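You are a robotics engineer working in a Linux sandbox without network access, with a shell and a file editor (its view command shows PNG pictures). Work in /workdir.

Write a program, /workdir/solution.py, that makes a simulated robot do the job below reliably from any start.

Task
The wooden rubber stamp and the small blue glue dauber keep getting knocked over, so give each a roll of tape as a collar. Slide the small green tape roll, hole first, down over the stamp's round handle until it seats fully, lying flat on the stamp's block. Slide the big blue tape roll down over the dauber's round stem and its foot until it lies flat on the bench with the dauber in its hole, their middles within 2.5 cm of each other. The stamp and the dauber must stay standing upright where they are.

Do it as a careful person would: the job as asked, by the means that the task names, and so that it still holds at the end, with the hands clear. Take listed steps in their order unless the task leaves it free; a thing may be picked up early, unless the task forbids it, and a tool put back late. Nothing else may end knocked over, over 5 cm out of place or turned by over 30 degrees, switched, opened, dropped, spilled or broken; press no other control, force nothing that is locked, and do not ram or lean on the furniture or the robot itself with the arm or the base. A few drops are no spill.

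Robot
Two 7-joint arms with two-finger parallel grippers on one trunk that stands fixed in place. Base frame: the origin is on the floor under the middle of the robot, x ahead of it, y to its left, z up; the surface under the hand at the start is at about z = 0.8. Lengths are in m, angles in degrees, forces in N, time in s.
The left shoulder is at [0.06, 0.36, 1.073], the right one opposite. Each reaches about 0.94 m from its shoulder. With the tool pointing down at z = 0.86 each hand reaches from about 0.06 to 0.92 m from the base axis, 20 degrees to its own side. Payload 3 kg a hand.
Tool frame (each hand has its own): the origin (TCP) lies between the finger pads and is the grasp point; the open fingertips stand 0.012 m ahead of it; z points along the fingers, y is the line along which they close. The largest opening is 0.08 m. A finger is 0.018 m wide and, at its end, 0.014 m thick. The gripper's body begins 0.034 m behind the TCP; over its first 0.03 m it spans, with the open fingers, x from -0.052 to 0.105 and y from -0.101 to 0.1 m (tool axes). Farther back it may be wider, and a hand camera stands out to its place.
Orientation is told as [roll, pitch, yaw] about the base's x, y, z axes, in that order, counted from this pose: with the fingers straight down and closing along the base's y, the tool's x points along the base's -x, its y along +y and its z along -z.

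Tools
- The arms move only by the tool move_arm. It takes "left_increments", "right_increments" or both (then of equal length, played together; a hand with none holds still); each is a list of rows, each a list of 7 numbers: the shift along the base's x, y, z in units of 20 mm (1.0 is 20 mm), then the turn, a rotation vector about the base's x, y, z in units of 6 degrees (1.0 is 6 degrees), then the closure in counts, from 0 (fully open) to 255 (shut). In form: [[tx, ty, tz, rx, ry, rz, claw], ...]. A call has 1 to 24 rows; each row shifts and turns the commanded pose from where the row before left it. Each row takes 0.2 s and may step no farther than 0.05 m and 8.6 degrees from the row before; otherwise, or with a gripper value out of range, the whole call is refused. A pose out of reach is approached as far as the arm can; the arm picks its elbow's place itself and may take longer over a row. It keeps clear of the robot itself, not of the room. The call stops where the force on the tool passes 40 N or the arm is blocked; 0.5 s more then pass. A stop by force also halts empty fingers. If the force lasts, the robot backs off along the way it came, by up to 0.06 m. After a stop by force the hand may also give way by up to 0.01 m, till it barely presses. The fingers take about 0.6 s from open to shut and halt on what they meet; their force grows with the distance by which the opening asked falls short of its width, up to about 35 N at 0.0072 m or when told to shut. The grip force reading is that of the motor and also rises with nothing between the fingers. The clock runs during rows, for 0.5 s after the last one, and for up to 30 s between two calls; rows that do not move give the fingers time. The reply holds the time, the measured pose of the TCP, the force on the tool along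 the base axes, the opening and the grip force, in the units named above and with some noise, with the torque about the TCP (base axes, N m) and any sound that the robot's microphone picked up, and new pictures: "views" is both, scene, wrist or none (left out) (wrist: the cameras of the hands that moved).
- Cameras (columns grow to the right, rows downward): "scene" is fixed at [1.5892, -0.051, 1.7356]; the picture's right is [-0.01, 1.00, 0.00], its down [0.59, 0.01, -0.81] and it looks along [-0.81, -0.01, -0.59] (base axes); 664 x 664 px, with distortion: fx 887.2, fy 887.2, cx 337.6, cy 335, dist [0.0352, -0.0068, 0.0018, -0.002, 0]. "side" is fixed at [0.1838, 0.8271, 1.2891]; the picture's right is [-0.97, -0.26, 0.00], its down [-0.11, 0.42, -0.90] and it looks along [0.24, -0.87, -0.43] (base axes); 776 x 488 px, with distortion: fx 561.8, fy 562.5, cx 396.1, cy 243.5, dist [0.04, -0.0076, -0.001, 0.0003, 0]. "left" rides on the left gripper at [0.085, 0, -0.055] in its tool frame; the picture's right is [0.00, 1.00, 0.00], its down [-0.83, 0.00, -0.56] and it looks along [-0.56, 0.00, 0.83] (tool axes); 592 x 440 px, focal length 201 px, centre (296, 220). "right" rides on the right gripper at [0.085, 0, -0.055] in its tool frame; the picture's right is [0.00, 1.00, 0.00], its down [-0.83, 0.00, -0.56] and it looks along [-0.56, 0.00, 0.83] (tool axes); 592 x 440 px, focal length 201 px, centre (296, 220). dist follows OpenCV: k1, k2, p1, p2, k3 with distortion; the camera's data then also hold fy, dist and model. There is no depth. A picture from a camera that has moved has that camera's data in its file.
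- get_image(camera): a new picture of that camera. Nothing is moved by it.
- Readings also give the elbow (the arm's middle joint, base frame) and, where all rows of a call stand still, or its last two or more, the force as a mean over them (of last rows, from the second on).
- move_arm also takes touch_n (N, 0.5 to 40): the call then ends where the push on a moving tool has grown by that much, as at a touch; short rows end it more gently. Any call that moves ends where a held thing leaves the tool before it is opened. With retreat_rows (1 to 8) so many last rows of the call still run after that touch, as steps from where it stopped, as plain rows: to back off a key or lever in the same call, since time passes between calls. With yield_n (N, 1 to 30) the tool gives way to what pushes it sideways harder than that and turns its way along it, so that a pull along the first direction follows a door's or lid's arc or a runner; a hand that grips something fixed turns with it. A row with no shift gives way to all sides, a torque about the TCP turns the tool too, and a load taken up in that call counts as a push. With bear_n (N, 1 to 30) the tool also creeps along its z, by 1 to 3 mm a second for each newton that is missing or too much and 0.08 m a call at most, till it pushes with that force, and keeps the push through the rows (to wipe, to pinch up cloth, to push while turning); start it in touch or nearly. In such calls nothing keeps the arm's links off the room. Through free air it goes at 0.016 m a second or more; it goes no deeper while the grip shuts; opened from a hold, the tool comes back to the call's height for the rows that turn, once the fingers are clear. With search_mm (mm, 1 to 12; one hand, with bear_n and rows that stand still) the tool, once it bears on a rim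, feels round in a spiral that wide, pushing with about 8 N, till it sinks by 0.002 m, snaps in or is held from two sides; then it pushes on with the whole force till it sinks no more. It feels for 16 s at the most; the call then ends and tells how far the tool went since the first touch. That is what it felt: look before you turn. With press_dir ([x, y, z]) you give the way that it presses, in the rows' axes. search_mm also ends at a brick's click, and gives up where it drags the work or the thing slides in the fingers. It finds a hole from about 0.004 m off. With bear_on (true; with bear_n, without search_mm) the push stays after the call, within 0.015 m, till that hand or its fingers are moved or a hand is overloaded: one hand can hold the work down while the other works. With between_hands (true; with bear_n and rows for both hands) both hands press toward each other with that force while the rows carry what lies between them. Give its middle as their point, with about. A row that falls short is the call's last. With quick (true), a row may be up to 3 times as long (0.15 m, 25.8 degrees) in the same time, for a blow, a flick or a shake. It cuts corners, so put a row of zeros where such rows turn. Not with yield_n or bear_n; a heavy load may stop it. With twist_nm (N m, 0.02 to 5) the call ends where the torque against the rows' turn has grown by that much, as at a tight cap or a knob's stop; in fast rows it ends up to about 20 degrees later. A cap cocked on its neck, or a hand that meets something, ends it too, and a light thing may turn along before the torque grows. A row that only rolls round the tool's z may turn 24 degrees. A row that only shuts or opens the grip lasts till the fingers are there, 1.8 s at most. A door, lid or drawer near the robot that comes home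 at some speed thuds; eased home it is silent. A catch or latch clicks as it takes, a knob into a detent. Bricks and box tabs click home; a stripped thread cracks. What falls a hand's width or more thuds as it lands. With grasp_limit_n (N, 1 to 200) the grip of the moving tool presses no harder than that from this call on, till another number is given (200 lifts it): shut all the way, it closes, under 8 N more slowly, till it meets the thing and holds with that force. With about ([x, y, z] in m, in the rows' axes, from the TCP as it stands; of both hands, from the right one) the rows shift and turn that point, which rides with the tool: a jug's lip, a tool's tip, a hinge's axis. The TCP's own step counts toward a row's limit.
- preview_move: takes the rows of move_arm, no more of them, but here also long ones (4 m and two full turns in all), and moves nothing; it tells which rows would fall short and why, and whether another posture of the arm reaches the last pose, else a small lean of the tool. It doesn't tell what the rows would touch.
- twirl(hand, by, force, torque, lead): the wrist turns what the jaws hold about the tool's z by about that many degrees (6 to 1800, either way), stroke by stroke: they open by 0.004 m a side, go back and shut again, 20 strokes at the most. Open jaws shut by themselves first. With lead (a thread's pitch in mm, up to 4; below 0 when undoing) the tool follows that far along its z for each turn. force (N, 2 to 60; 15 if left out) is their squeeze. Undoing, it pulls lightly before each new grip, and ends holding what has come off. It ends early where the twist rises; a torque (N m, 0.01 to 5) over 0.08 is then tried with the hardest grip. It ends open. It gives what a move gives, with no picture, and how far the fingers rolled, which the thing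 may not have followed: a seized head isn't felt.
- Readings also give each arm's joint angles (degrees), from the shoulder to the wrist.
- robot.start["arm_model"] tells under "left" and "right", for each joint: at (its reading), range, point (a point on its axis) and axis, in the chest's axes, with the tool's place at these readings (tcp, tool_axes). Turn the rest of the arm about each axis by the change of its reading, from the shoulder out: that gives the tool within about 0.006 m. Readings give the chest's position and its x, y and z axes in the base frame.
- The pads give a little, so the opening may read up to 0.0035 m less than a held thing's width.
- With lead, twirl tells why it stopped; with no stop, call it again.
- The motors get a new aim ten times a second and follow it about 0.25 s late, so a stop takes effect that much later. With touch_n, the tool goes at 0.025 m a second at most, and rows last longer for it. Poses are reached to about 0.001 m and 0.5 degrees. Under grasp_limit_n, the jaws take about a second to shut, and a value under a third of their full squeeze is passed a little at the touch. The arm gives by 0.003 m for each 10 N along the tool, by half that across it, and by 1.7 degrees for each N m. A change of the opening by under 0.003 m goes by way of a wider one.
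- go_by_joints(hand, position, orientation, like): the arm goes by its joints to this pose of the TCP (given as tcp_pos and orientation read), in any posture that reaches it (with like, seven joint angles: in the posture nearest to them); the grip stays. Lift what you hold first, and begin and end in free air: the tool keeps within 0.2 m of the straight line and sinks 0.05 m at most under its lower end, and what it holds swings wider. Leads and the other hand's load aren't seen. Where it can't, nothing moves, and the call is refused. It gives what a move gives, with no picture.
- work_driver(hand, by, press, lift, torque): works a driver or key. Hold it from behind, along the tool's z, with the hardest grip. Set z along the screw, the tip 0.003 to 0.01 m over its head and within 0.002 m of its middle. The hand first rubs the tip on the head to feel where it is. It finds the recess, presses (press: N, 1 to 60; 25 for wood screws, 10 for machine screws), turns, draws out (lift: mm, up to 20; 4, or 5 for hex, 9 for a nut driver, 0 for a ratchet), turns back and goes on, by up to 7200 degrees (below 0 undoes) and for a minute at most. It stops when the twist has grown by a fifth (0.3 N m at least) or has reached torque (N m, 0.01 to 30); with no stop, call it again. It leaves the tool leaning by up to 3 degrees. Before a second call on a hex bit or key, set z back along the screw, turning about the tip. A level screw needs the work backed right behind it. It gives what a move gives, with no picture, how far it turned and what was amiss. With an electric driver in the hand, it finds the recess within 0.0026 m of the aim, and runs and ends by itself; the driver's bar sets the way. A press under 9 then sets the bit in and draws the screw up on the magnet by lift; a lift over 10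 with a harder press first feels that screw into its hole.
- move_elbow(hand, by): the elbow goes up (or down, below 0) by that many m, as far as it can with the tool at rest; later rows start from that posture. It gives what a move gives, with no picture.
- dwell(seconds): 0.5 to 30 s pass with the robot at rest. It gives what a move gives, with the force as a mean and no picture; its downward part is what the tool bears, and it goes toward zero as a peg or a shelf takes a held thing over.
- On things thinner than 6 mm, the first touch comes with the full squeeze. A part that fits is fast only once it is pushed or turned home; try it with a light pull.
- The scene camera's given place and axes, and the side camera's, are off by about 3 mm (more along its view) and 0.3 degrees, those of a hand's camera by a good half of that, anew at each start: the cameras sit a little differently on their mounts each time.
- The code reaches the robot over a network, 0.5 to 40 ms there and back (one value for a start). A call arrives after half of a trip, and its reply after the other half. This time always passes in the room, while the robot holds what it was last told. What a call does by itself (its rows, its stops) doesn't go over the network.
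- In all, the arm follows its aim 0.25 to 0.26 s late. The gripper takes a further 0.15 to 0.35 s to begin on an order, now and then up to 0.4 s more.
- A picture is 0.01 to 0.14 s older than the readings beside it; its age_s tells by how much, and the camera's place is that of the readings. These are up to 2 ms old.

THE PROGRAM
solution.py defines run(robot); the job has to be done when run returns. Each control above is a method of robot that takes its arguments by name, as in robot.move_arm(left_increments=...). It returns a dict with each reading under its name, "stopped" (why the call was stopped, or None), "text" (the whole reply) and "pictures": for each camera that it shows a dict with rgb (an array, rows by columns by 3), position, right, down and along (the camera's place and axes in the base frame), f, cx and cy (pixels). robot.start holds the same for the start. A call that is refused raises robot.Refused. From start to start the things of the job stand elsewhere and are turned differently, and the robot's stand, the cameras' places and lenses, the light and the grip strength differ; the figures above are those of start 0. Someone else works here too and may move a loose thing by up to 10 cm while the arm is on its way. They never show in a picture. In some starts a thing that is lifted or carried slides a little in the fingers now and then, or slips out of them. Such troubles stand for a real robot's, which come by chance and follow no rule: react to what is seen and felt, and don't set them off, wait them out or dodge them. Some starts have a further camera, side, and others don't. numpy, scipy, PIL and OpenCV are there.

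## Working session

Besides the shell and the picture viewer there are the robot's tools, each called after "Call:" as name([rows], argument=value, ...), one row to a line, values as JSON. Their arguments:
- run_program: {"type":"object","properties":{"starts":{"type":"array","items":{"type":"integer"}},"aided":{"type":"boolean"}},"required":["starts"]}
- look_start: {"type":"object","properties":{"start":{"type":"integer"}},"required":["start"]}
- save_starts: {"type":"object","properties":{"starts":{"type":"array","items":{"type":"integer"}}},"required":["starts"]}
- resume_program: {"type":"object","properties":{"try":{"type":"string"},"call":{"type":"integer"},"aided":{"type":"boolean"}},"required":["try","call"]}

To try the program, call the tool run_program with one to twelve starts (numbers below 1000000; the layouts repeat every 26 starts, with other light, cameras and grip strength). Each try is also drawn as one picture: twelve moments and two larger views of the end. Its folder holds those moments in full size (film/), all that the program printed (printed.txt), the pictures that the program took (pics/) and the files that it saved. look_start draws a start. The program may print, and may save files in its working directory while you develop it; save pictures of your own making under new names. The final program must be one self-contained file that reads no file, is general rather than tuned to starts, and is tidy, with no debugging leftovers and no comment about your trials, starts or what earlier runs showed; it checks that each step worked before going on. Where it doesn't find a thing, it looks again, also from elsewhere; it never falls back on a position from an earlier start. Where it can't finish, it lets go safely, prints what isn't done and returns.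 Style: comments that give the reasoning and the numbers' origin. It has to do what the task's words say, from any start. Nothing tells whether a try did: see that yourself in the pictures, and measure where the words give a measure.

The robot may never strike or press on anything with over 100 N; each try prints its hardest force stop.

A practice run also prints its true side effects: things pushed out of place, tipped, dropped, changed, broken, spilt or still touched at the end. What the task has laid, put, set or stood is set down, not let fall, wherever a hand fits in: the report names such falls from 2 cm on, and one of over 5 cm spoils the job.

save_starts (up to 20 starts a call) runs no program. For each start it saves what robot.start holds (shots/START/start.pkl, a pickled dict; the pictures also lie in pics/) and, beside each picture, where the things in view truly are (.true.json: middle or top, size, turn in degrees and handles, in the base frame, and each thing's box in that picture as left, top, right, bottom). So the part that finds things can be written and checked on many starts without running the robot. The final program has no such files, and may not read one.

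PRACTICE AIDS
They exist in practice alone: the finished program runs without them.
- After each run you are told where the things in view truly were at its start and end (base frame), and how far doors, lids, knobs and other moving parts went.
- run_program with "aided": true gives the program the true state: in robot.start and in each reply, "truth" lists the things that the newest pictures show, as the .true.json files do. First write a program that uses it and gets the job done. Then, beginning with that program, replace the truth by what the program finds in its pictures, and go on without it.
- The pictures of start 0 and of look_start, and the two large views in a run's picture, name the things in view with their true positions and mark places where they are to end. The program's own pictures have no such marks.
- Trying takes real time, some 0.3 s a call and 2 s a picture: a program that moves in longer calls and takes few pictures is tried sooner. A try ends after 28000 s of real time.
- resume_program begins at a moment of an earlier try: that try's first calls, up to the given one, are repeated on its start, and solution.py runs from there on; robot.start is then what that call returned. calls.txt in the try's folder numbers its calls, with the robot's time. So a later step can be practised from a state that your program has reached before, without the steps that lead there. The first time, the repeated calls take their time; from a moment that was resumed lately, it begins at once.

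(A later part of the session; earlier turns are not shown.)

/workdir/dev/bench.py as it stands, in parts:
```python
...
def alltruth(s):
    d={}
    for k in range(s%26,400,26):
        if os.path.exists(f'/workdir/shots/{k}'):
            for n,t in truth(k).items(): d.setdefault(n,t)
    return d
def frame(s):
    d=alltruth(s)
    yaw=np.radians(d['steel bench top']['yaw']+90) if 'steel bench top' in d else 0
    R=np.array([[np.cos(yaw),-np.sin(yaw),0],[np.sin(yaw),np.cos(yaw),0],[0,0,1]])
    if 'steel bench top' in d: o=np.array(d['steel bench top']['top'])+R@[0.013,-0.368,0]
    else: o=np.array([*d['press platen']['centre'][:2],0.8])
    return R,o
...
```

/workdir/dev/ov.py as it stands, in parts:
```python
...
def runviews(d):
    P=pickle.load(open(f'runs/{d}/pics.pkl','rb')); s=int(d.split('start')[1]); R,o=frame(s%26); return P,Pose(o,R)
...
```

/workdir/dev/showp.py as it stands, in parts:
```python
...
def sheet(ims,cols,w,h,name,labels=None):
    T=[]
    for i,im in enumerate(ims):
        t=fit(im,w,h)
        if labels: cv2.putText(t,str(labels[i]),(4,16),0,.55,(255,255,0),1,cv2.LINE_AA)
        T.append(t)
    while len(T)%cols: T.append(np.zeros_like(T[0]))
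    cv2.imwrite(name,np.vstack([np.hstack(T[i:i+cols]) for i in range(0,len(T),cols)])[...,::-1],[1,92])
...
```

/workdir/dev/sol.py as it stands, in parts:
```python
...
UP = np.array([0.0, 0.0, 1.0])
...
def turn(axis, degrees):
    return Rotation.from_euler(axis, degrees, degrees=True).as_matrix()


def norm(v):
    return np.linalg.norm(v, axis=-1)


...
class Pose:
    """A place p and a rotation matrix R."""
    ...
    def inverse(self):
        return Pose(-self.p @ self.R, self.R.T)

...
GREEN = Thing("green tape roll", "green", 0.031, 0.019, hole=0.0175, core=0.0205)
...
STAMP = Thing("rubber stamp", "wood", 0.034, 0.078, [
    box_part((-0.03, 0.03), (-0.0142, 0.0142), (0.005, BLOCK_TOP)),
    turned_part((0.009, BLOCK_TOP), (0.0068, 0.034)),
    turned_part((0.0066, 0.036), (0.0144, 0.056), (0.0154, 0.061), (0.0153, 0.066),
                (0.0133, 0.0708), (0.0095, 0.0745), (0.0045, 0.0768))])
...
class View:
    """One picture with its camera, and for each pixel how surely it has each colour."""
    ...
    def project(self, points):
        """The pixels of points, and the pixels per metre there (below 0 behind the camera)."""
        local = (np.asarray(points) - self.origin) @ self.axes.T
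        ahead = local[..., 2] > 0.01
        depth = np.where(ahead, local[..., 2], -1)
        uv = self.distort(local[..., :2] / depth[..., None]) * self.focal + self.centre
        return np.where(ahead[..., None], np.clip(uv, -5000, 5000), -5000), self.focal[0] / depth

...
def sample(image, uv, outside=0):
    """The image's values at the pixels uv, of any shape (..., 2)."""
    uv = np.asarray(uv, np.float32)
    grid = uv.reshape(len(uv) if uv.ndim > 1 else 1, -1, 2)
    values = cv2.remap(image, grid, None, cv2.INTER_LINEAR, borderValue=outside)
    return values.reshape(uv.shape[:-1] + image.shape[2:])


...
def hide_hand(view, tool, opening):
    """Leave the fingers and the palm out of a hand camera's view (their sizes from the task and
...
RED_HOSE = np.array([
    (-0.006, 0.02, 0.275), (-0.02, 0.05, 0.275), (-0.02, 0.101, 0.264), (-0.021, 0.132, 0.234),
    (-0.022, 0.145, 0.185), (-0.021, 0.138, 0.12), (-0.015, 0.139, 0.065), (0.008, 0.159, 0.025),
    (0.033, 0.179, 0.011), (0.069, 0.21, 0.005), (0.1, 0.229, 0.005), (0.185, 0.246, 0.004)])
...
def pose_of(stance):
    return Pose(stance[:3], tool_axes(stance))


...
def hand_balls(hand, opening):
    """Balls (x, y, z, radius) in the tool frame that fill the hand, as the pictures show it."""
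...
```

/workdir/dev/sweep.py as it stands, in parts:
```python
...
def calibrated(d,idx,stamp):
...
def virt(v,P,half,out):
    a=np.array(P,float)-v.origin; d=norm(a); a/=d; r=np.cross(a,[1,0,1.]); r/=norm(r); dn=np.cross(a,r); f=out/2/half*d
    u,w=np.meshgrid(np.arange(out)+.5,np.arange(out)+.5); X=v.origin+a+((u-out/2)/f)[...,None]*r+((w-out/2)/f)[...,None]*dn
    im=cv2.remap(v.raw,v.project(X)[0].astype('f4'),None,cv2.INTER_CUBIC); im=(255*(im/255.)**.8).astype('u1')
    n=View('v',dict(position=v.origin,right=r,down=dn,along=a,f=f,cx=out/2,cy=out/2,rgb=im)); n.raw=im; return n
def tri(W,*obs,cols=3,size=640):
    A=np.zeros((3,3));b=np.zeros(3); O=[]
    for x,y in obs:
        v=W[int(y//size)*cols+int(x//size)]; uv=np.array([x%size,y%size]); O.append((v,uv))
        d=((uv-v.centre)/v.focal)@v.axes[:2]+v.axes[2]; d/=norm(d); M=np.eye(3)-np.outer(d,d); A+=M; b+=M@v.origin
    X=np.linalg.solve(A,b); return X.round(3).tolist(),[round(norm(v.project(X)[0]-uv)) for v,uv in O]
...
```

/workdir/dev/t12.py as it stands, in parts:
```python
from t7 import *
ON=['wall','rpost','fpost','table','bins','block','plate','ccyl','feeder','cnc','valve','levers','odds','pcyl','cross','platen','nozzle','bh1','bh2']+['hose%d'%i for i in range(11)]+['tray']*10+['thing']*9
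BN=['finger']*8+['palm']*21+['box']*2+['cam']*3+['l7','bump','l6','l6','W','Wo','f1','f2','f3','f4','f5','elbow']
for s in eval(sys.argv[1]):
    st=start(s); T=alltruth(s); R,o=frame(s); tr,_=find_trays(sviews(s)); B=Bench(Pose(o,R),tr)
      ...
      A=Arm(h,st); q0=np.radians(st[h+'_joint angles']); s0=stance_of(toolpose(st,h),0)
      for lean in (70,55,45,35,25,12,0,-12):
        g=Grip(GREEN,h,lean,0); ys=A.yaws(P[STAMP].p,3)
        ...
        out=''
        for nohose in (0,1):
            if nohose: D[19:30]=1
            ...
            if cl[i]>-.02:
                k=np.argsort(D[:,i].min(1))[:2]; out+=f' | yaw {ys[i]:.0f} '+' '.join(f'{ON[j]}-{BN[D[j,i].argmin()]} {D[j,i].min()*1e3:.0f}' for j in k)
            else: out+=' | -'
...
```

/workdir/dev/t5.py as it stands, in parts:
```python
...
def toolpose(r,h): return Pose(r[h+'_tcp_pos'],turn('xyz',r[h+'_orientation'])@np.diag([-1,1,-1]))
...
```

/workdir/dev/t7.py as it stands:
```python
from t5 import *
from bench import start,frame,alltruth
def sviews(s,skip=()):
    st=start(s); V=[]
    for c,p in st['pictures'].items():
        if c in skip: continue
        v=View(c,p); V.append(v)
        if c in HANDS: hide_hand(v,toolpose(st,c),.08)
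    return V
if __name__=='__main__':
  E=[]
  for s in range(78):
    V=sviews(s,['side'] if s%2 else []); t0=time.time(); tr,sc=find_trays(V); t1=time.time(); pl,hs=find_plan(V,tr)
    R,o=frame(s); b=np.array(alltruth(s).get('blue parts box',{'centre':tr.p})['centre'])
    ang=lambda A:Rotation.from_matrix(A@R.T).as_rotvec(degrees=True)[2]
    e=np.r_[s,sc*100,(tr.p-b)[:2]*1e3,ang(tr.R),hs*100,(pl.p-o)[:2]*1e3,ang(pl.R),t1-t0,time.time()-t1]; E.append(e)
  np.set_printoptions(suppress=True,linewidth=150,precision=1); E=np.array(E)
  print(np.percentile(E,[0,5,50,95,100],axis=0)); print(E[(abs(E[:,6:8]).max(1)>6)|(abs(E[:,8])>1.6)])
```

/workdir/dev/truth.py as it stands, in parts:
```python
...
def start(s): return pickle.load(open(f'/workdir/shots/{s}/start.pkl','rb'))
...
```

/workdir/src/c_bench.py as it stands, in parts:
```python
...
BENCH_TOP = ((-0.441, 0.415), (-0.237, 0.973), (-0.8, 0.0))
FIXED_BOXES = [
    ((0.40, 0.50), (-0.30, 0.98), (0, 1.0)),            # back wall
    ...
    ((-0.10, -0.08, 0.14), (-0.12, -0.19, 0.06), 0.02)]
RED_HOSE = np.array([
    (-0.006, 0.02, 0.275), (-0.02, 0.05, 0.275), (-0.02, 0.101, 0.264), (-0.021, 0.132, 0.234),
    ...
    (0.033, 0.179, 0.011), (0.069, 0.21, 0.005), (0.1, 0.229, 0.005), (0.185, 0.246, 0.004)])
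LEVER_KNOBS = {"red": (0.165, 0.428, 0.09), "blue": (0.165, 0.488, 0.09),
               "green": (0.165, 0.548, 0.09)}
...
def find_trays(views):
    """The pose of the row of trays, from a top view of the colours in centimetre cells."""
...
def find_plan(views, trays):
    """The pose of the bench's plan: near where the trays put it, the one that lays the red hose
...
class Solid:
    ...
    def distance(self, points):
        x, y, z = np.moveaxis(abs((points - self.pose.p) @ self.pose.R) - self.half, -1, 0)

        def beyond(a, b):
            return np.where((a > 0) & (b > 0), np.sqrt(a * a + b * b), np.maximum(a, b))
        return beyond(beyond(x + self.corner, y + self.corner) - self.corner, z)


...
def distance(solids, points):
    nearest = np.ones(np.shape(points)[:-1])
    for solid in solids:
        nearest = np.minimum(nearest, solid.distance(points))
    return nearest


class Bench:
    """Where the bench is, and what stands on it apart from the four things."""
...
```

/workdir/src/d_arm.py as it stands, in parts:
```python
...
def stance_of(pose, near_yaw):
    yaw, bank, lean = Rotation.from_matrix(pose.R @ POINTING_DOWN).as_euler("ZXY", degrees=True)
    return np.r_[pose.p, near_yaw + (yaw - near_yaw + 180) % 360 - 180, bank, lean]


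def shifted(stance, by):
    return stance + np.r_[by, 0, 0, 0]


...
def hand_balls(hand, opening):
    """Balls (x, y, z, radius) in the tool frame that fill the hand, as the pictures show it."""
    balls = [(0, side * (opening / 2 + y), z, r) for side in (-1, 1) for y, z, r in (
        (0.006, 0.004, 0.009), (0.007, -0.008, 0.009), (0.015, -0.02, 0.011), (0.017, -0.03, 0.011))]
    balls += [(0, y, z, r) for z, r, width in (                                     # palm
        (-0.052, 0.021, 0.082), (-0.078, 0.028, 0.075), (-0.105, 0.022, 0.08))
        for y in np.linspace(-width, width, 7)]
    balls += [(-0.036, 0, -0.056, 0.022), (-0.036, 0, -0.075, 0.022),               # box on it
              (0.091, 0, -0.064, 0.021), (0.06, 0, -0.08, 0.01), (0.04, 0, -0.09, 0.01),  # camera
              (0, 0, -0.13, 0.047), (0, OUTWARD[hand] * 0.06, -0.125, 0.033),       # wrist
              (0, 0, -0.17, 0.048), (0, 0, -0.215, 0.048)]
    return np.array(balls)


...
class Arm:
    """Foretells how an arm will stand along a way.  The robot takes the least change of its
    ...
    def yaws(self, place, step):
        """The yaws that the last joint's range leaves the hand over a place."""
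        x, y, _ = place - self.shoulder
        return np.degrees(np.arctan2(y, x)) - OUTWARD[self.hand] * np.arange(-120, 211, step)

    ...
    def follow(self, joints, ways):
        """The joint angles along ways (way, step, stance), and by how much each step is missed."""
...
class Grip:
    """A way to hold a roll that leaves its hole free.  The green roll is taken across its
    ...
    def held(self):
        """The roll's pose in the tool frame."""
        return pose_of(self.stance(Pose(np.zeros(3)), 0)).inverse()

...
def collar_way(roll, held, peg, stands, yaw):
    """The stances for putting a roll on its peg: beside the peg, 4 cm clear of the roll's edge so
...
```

View /workdir/dev/s.jpg

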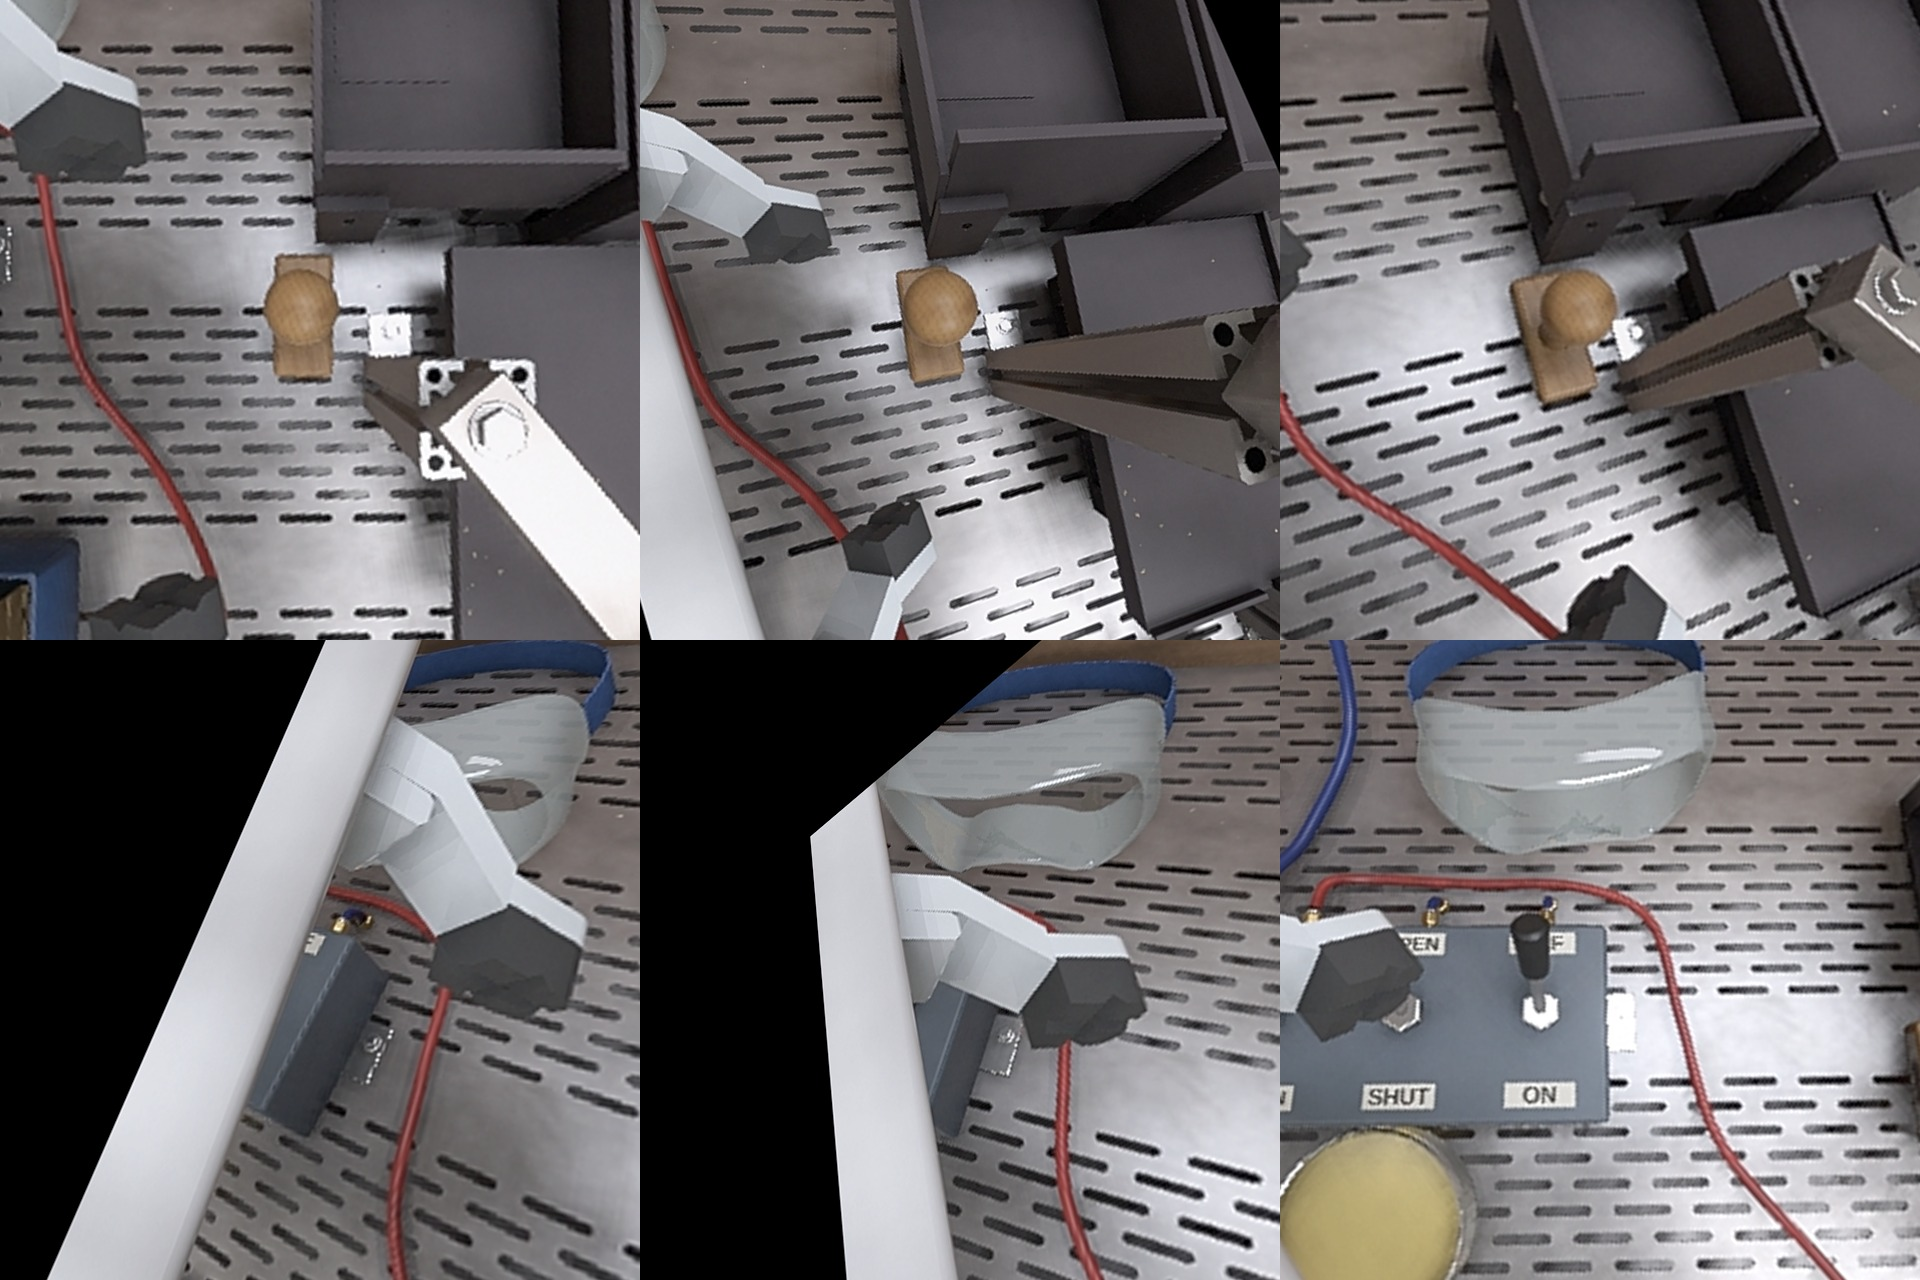

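```bash
cd /workdir; cat > dev/z6.py <<'E'
from sweep import *
V=calibrated('009_start0',range(4,8),Pose([.816,-.335,.8],turn('z',179)))
W=[virt(V[i],[.11,.1,.06],.13,640) for i in (0,1,2)]+[virt(V[i],[.17,.28,.05],.14,640) for i in (0,2,3)]
for n,o in {
'bin front wall top left':[(322,164),(958,144),(1592,155)],
'bin front wall top right':[(626,164),(1224,130),(1818,127)],
'bin side wall top front':[(314,180),(937,181),(1567,183)],
'leg top fl':[(317,213),(941,212),(1568,217)],
'leg top fr':[(389,213),(1007,207),(1635,207)],
'leg foot fl':[(318,241),(927,256),(1550,262)],
'table corner':[(452,249),(1057,237),(1688,231)],
'post top bl':[(420,360),(1200,316),(1787,272)],
'post top fl':[(420,478),(1240,484),(1820,369)],
'bar top corner':[(503,371),(1878,245)],
'bar top corner2':[(440,425),(1832,303)],
'valve top fr':[(246,1112),(1608,1121)],
'valve top br':[(351,935),(1605,926)],
}.items(): print(n,*tri(W,*o))
P,F=runviews('009_start0')
E
python3 dev/z6.py; tail -3 runs/009_start0/calls.txt | cut -c1-600; ls runs/009_start0 runs/009_start0/film
```

```text
3 [-0.00377119 -0.00011299  0.00460167]
bin front wall top left [0.161, 0.099, 0.099] [1, 3, 3]
bin front wall top right [0.161, -0.006, 0.096] [2, 2, 2]
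bin side wall top front [0.163, 0.102, 0.073] [0, 2, 2]
leg top fl [0.154, 0.101, 0.063] [2, 2, 2]
leg top fr [0.153, 0.072, 0.066] [1, 2, 1]
leg foot fl [0.151, 0.101, 0.016] [2, 4, 2]
table corner [0.141, 0.044, 0.052] [3, 4, 3]
post top bl [0.096, 0.077, 0.147] [2, 4, 2]
post top fl [0.068, 0.077, 0.147] [5, 6, 2]
bar top corner [0.094, 0.064, 0.166] [2, 1]
bar top corner2 [0.083, 0.076, 0.158] [6, 6]
valve top fr [0.1, 0.278, 0.048] [5, 5]
valve top br [0.188, 0.277, 0.042] [0, 0]
11 32.2 s move_arm
12 36.7 s move_arm
13 39.8 s move_arm
runs/009_start0:
calls.txt
film
film.png
log.txt
pics
pics.pkl
printed.txt
solution.py

runs/009_start0/film:
00_0s.png
01_12s.png
02_12s.png
03_18s.png
04_18s.png
05_23s.png
06_23s.png
07_32s.png
08_32s.png
09_40s.png
10_40s.png
11_40s.png
```

```bash
cd /workdir; python3 - <<'E'
s=open('src/c_bench.py').read()
a=s.index('FIXED_BOXES = '); b=s.index('RED_HOSE = ')
s=s[:a]+'''FIXED_BOXES = [                                             # spans in x, y and z
    ((0.40, 0.50), (-0.30, 0.98), (0, 1.0)),                # back wall
    ((0.068, 0.098), (0.049, 0.079), (0, 0.15)),            # the press's rear post,
    ((-0.098, -0.068), (-0.079, -0.049), (0, 0.15)),        # front post
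    ((-0.036, 0.141), (-0.18, 0.044), (0, 0.065)),          # and table
    ((0.153, 0.285), (-0.14, 0.102), (0, 0.066)),           # the bins' legs
    ((0.161, 0.285), (-0.14, 0.102), (0, 0.10)),            # and the bins
    ((-0.159, -0.099), (-0.03, -0.006), (0, 0.042)),        # the clamp's block,
    ((-0.159, -0.099), (-0.006, 0.03), (0, 0.005)),         # plate
    ((-0.15, -0.10), (-0.19, -0.09), (0, 0.005)),           # and feet
    ((-0.058, 0.42), (-0.33, -0.15), (0, 0.13)),            # the feeder
    ((-0.142, -0.03), (-0.33, -0.22), (0, 0.09)),           # and its hopper
    ((-0.172, -0.14), (-0.295, -0.265), (0, 1.0)),          # post at the bench's end
    ((-0.235, -0.19), (-0.325, -0.28), (-0.1, 1.0)),        # hanging cable
    ((-0.20, 0.42), (-1.2, -0.32), (-0.8, 1.0)),            # the machine beside the bench
    ((0.10, 0.19), (0.277, 0.58), (0, 0.048)),              # the valve box
    ((0.14, 0.185), (0.297, 0.56), (0, 0.112)),             # and its levers
    ((0.24, 0.40), (0.19, 0.97), (0, 0.08))]                # odds and ends along the wall
FIXED_RODS = [                                              # (from, to, radius)
    ((0, 0, 0.16), (0, 0, 0.30), 0.014),                    # the press's cylinder,
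    ((0.089, 0.07, 0.159), (-0.089, -0.07, 0.159), 0.014),  # crossbar
    ((0, 0, 0.138), (0, 0, 0.155), 0.036),                  # and platen
    ((-0.124, -0.069, 0.031), (-0.126, -0.195, 0.032), 0.011),      # the clamp's cylinder,
    ((-0.111, 0.016, 0), (-0.111, 0.016, 0.137), 0.007),            # air pipe
    ((-0.111, 0.016, 0.124), (-0.111, -0.10, 0.127), 0.006),        # and blue hoses
    ((-0.111, -0.071, 0.127), (-0.115, -0.093, 0.055), 0.005),
    ((-0.112, -0.09, 0.058), (-0.11, -0.19, 0.058), 0.011),
    ((-0.09, -0.105, 0.124), (-0.051, -0.11, 0.03), 0.015)]
'''+s[b:]
open('src/c_bench.py','w').write(s)
s=open('dev/t12.py').read()
a=s.index('ON=');b=s.index("+['hose%d'")
s=s[:a]+"ON='wall rpost fpost table leg bins block plate feet feeder hopper post cable cnc valve levers odds pcyl cross platen ccyl pipe bh1 bh2 bh3 bh4'.split()"+s[b:]
s=s.replace('for nohose in (0,1)','for nohose in (0,)').replace('[:2]; out','[:3]; out').replace("for s in eval(sys.argv[1]):","for s in (eval(sys.argv[1]) if __name__=='__main__' else []):").replace('(70,55,45','(65,55,45,40')
open('dev/t12.py','w').write(s)
E
cat > dev/z7.py <<'E'
from t12 import *
R,o=frame(0); V=sviews(0); tr,_=find_trays(V); pl,_=find_plan(V,tr); print(pl.p-o)
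for F in (Pose(o,R),pl):
  B=Bench(F,tr); b=hand_balls('right',.08); C=pose_of(np.array([.640,-.342,.966,-30,0,-15]))(b[:,:3]); D=np.array([x.distance(C)-b[:,3] for x in B.clutter])
  for j in np.argsort(D.min(1))[:4]: print(ON[j],BN[D[j].argmin()],b[D[j].argmin()],D[j].min().round(4))
E
python3 dev/z7.py; python3 dev/t12.py "[0,20,22]"
```

```text
[ 0.00106893 -0.00345704  0.        ]
hose4 finger [ 0.     0.055 -0.02   0.011] 0.0032
hose3 finger [ 0.     0.055 -0.02   0.011] 0.0032
hose2 box [-0.036  0.    -0.075  0.022] 0.0074
hose1 box [-0.036  0.    -0.075  0.022] 0.0078
hose4 finger [0.    0.046 0.004 0.009] 0.0027
hose3 finger [ 0.     0.055 -0.02   0.011] 0.0042
hose2 box [-0.036  0.    -0.075  0.022] 0.0057
hose1 box [-0.036  0.    -0.075  0.022] 0.0071
0 origin [ 0.701 -0.443] {'green': [-0.176, 0.131], 'blue ': [-0.27, 0.744], 'rubbe': [0.115, 0.108], 'glue ': [-0.274, 0.129]}
   r 65  | yaw 104 hose6-palm 6 leg-finger 8 bins-finger 9
   r 55  | yaw 107 rpost-finger 8 leg-finger 9 hose6-palm 10
   r 45  | yaw 107 rpost-cam 5 hose3-W 7 hose4-W 8
   r 40  | yaw 104 rpost-cam 3 hose3-W 5 leg-finger 7
   r 35  | yaw 101 rpost-cam 3 hose3-W 3 leg-finger 5
   r 25  | yaw 95 hose3-W -2 hose2-W -1 leg-finger 0
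   r 12  | yaw 83 hose0-f1 -15 bins-palm -14 hose1-f1 -12
   r -12  | yaw -97 hose0-f1 -16 hose1-f1 -15 bins-palm -14
20 origin [ 0.751 -0.443] {'green': [-0.344, 0.143], 'blue ': [-0.323, 0.821], 'rubbe': [0.036, 0.134], 'glue ': [-0.27, 0.156]}
   r 65  | yaw 124 hose6-palm -6 hose4-palm -6 hose5-finger -5
   r 55  | yaw 97 hose6-finger -7 hose5-finger -5 hose4-finger -4
   r 45  | yaw 94 hose6-finger -7 hose5-finger -5 hose4-finger -4
   r 40  | yaw 94 hose6-finger -7 hose5-finger -7 hose4-finger -5
   r 35  | yaw 85 hose6-finger -7 hose2-Wo -3 hose3-Wo -2
   r 25  | yaw 52 hose1-f1 -9 hose6-finger -8 hose2-f1 -7
   r 12  | yaw 142 hose1-Wo -19 hose3-l6 -18 hose0-Wo -16
   r -12  | yaw -35 hose3-l6 -20 hose2-bump -19 hose4-l6 -15
22 origin [ 0.751 -0.343] {'green': [-0.249, 0.335], 'blue ': [-0.346, 0.58], 'rubbe': [-0.167, -0.066], 'glue ': [-0.245, 0.43]}
   r 65  | yaw 154 block-finger -10 bh1-finger 25 plate-finger 26
   r 55  | yaw 130 block-finger -8 pipe-palm -5 bh1-palm -3
   r 45  | yaw 133 block-finger -8 pipe-palm -5 bh1-palm -4
   r 40  | yaw 196 bh1-cam 8 block-finger 10 bh2-cam 11
   r 35  | yaw 205 bh1-cam 1 ccyl-finger 5 bh2-cam 8
   r 25  | yaw 139 bh1-cam -10 pipe-palm -8 block-finger -7
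   r 12  | yaw -125 bh1-cam -13 bh4-palm -11 ccyl-finger -10
   r 0  | yaw 31 bh1-box -3 ccyl-finger 2 bh3-palm 3
   r -12  | yaw 22 ccyl-finger 7 bh1-box 7 bh2-box 11
```

```bash
cd /workdir; cat > dev/z8.py <<'E'
from sweep import *
from scipy.interpolate import CubicSpline
from scipy.optimize import least_squares
V=calibrated('009_start0',range(4,8),Pose([.816,-.335,.8],turn('z',179)))+calibrated('009_start22',[4,5,6,7,8,12,14],Pose([.584,-.409,.8],turn('z',9)))
P,F=runviews('003_start2')
for i in range(30,40):
    if P[i][1]!='right': continue
    v=View('right',P[i][2]); t=toolpose(P[i][3],'right'); hide_hand(v,t,.08); v.raw=P[i][2]['rgb']; v.origin=F.inverse()(v.origin-t.R@[-.0005,-.0003,.0026]); v.axes=v.axes@F.R; V.append(v)
L=np.r_[0,np.cumsum(norm(np.diff(RED_HOSE,axis=0)))]; u=np.linspace(0,L[-1],24); H=CubicSpline(L,RED_HOSE)(u); uu=np.linspace(0.03,L[-1],200)
Bm=CubicSpline(u,np.eye(len(u)))(uu)
for it in range(5):
    X=Bm@H; T=np.gradient(X,axis=0); obs=[]; wid=[]
    for v in V:
        uv,sc=v.project(X); t=v.project(X+T*.1)[0]-uv; n=t[:,::-1]*[1,-1]/np.maximum(norm(t),1e-9)[:,None]
        o=np.linspace(-.011,.011,45); lines=uv[:,None]+n[:,None]*(o*sc[:,None])[...,None]
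        r=sample(v.colour['red'],lines); w=r.sum(1)*.0005; ok=(sc>0)&(sc<8000)&(sample(v.free,lines).min(1)>.9)&(w>.003)&(w<.009)&(r[:,0]<.1)&(r[:,-1]<.1)
        c=(r*o).sum(1)/(r.sum(1)+1e-9); obs.append((v,ok,(uv+n*(c*sc)[:,None])[ok],n[ok],sc[ok])); wid+=list(w[ok&(sc>1500)])
    f=lambda x:np.r_[np.concatenate([((v.project((Bm@x.reshape(-1,3))[ok])[0]-p)*n).sum(1)/sc for v,ok,p,n,sc in obs])*1e3,(x-H.ravel())*200]
    r=least_squares(f,H.ravel(),loss='soft_l1',f_scale=.7,max_nfev=10); H=r.x.reshape(-1,3)
print(np.median(abs(r.fun)),np.median(wid)); print(H.round(3).tolist())
ims=[]
for v in [V[i] for i in (0,1,2,6,9,13)]:
    im=v.raw.copy(); uv,sc=v.project(Bm@H)
    for p in uv[sc>0]: cv2.circle(im,tuple(np.round(p*16).astype(int).tolist()),8,(0,255,0),-1,cv2.LINE_AA,4)
    ims.append(im)
sheet(ims,3,592,440,'dev/s.jpg')
E
python3 dev/z8.py
```

```text
3 [-0.00377119 -0.00011299  0.00460167]
5 [-0.00281839 -0.00139478  0.00102796]
0.5199920748220688 0.0056675626
[[-0.007, 0.02, 0.274], [-0.018, 0.04, 0.274], [-0.02, 0.065, 0.273], [-0.021, 0.088, 0.269], [-0.022, 0.11, 0.26], [-0.021, 0.129, 0.237], [-0.022, 0.137, 0.219], [-0.021, 0.143, 0.195], [-0.021, 0.145, 0.163], [-0.021, 0.143, 0.153], [-0.02, 0.139, 0.123], [-0.018, 0.136, 0.101], [-0.015, 0.137, 0.077], [-0.008, 0.144, 0.05], [0.002, 0.153, 0.032], [0.017, 0.164, 0.019], [0.039, 0.182, 0.007], [0.058, 0.197, 0.003], [0.072, 0.21, 0.003], [0.092, 0.224, 0.003], [0.115, 0.232, 0.004], [0.135, 0.236, 0.004], [0.156, 0.241, 0.004], [0.187, 0.246, 0.006]]
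```

```bash
cd /workdir; python3 - <<'E'
s=open('src/c_bench.py').read()
a=s.index('RED_HOSE = '); b=s.index('LEVER_KNOBS = ')
s=s[:a]+'''RED_HOSE = np.array([                                       # 6 mm thick, and in the way
    (-0.007, 0.02, 0.274), (-0.019, 0.045, 0.274), (-0.021, 0.088, 0.269), (-0.022, 0.112, 0.257),
    (-0.021, 0.133, 0.23), (-0.021, 0.143, 0.195), (-0.021, 0.145, 0.163), (-0.018, 0.136, 0.101),
    (-0.015, 0.137, 0.077), (-0.008, 0.144, 0.05), (0.002, 0.153, 0.032), (0.017, 0.164, 0.019),
    (0.039, 0.182, 0.007), (0.072, 0.21, 0.003), (0.1, 0.227, 0.003), (0.187, 0.246, 0.004)])
'''+s[b:]
open('src/c_bench.py','w').write(s)
s=open('src/d_arm.py').read()
a=s.index('    balls = [(0, side'); b=s.index('    balls += [(-0.036')
s=s[:a]+'''    finger = [(0.005, 0.007), (0.01, 0.007), (0.012, -0.002), (0.0155, -0.011), (0.019, -0.02),
              (0.021, -0.029)]                  # (out from the pad, z): the tip, then its back
    balls = [(x, side * (opening / 2 + y), z, 0.005)
             for side in (-1, 1) for x in (-0.005, 0.005) for y, z in finger]
    balls += [(0, y, z, r) for z, r, width in (                                     # palm
        (-0.053, 0.021, 0.082), (-0.078, 0.028, 0.075), (-0.105, 0.022, 0.08))
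        for y in np.linspace(-width, width, 9)]
'''+s[b:]
open('src/d_arm.py','w').write(s)
s=open('dev/t12.py').read()
s=s.replace("range(11)]","range(15)]").replace("['finger']*8+['palm']*21","['finger']*24+['palm']*27")
open('dev/t12.py','w').write(s)
E
cat > dev/z9.py <<'E'
from t12 import *
for s in eval(sys.argv[1]):
    st=start(s); T=alltruth(s); R,o=frame(s); tr,_=find_trays(sviews(s)); B=Bench(Pose(o,R),tr)
    Sp=Pose(np.array(T['rubber stamp']['centre'])-STAMP.middle); h='right'
    A=Arm(h,st); q0=np.radians(st[h+'_joint angles']); s0=stance_of(toolpose(st,h),0)
    for lean in eval(sys.argv[2]):
        g=Grip(GREEN,h,lean,0); ys=A.yaws(Sp.p,3); hs=np.r_[.08,.07,.06,.05,np.arange(.044,-.001,-.004)]
        W=np.array([[shifted(collar_way(GREEN,g.held(),STAMP,Sp,y)[-1],UP*z) for z in hs] for y in ys])
        q=A.follow(q0,np.linspace(s0,W[:,0],14,axis=1))[0][:,-1]; path,miss=A.follow(q,W)
        C,r=A.balls(path,hand_balls(h,.063)); D=np.array([x.distance(C)-r for x in B.clutter]); out=''
        for k in (6,8,10,12,16):
            E=D[:,:,:k].min(2); cl=E.min((0,2)); cl[miss.max(1)>.002]=-1; i=cl.argmax(); j=E[:,i].min(1).argmin()
            out+=f' | {hs[k-1]*1e3:.0f}: y{ys[i]:.0f} {ON[j]}-{BN[E[j,i].argmin()]} {cl[i]*1e3:.0f}'
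        print(s,lean,out)
E
python3 dev/z9.py "[20]" "(75,65,55,45,35,30,25,18,12,0,-12)"; python3 dev/z9.py "[22,0]" "(65,55,45,40,35,-12)"
```

```text
20 75  | 40: y121 hose6-finger -1 | 32: y121 hose6-finger -1 | 24: y121 tray-l7 -2 | 16: y94 hose8-finger -5 | -0: y97 tray-l7 -8
20 65  | 40: y88 hose8-finger -1 | 32: y85 hose8-finger -2 | 24: y118 hose6-palm -4 | 16: y118 hose6-palm -4 | -0: y118 tray-l7 -4
20 55  | 40: y88 hose8-finger -1 | 32: y85 hose8-finger -2 | 24: y82 hose9-finger -3 | 16: y82 hose9-finger -6 | -0: y82 hose9-finger -6
20 45  | 40: y73 hose8-finger 1 | 32: y73 hose8-finger -2 | 24: y73 hose8-finger -3 | 16: y79 hose8-finger -5 | -0: y97 hose8-finger -6
20 35  | 40: y64 hose8-finger 5 | 32: y64 hose8-finger 2 | 24: y64 hose8-finger -1 | 16: y82 hose9-finger -5 | -0: y79 hose9-finger -6
20 30  | 40: y58 hose8-finger 8 | 32: y58 hose8-finger 5 | 24: y58 hose8-finger 3 | 16: y58 hose9-finger -2 | -0: y67 hose9-finger -6
20 25  | 40: y55 hose8-finger 10 | 32: y52 rpost-palm 8 | 24: y52 hose2-Wo 4 | 16: y49 hose1-f1 1 | -0: y55 hose2-f1 -8
20 18  | 40: y49 hose1-Wo -6 | 32: y43 rpost-palm -11 | 24: y43 hose1-Wo -15 | 16: y40 hose1-Wo -18 | -0: y-101 hose2-W -18
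20 12  | 40: y148 hose4-l7 -16 | 32: y145 hose1-Wo -17 | 24: y145 hose1-Wo -17 | 16: y145 hose4-l6 -18 | -0: y142 hose1-Wo -19
20 0  | 40: y-113 hose1-Wo -30 | 32: y-113 hose1-Wo -32 | 24: y-113 hose1-Wo -33 | 16: y-113 hose1-Wo -33 | -0: y-113 hose1-Wo -33
20 -12  | 40: y-32 hose4-l7 -16 | 32: y-35 hose3-bump -16 | 24: y-35 hose4-l6 -17 | 16: y-35 hose4-l6 -18 | -0: y-38 hose4-l6 -19
22 65  | 40: y145 block-finger 18 | 32: y139 block-finger 11 | 24: y133 pipe-palm 5 | 16: y130 block-finger -1 | -0: y160 block-finger -8
22 55  | 40: y145 block-finger 19 | 32: y142 block-finger 11 | 24: y136 block-finger 4 | 16: y133 block-finger -0 | -0: y157 block-finger -8
22 45  | 40: y169 block-finger 19 | 32: y169 block-finger 11 | 24: y139 block-finger 4 | 16: y136 pipe-palm 0 | -0: y157 block-finger -8
22 40  | 40: y196 bh3-finger 25 | 32: y196 block-finger 21 | 24: y196 block-finger 14 | 16: y196 block-finger 9 | -0: y196 block-finger 7
22 35  | 40: y166 block-finger 20 | 32: y202 cross-cam 17 | 24: y205 ccyl-finger 16 | 16: y202 bh1-cam 11 | -0: y205 bh1-cam 1
22 -12  | 40: y34 bh1-box 12 | 32: y37 bh1-box 10 | 24: y37 bh1-box 10 | 16: y28 bh1-box 8 | -0: y19 bh1-box 6
0 65  | 40: y107 rpost-finger 8 | 32: y107 leg-finger 8 | 24: y107 leg-finger 8 | 16: y107 leg-finger 8 | -0: y104 leg-finger 6
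0 55  | 40: y107 rpost-finger 7 | 32: y107 leg-finger 7 | 24: y107 leg-finger 7 | 16: y107 leg-finger 7 | -0: y107 leg-finger 7
0 45  | 40: y107 rpost-finger 7 | 32: y107 leg-finger 6 | 24: y107 leg-finger 6 | 16: y107 leg-finger 6 | -0: y107 rpost-cam 5
0 40  | 40: y107 rpost-finger 7 | 32: y107 hose4-W 6 | 24: y104 leg-finger 4 | 16: y104 rpost-cam 4 | -0: y104 rpost-cam 3
0 35  | 40: y104 bins-finger 6 | 32: y104 leg-finger 4 | 24: y101 leg-finger 2 | 16: y101 leg-finger 2 | -0: y101 leg-finger 2
0 -12  | 40: y-85 rpost-box -2 | 32: y-88 rpost-box -3 | 24: y-88 hose3-W -4 | 16: y-91 leg-finger -5 | -0: y-97 hose0-f1 -15
```

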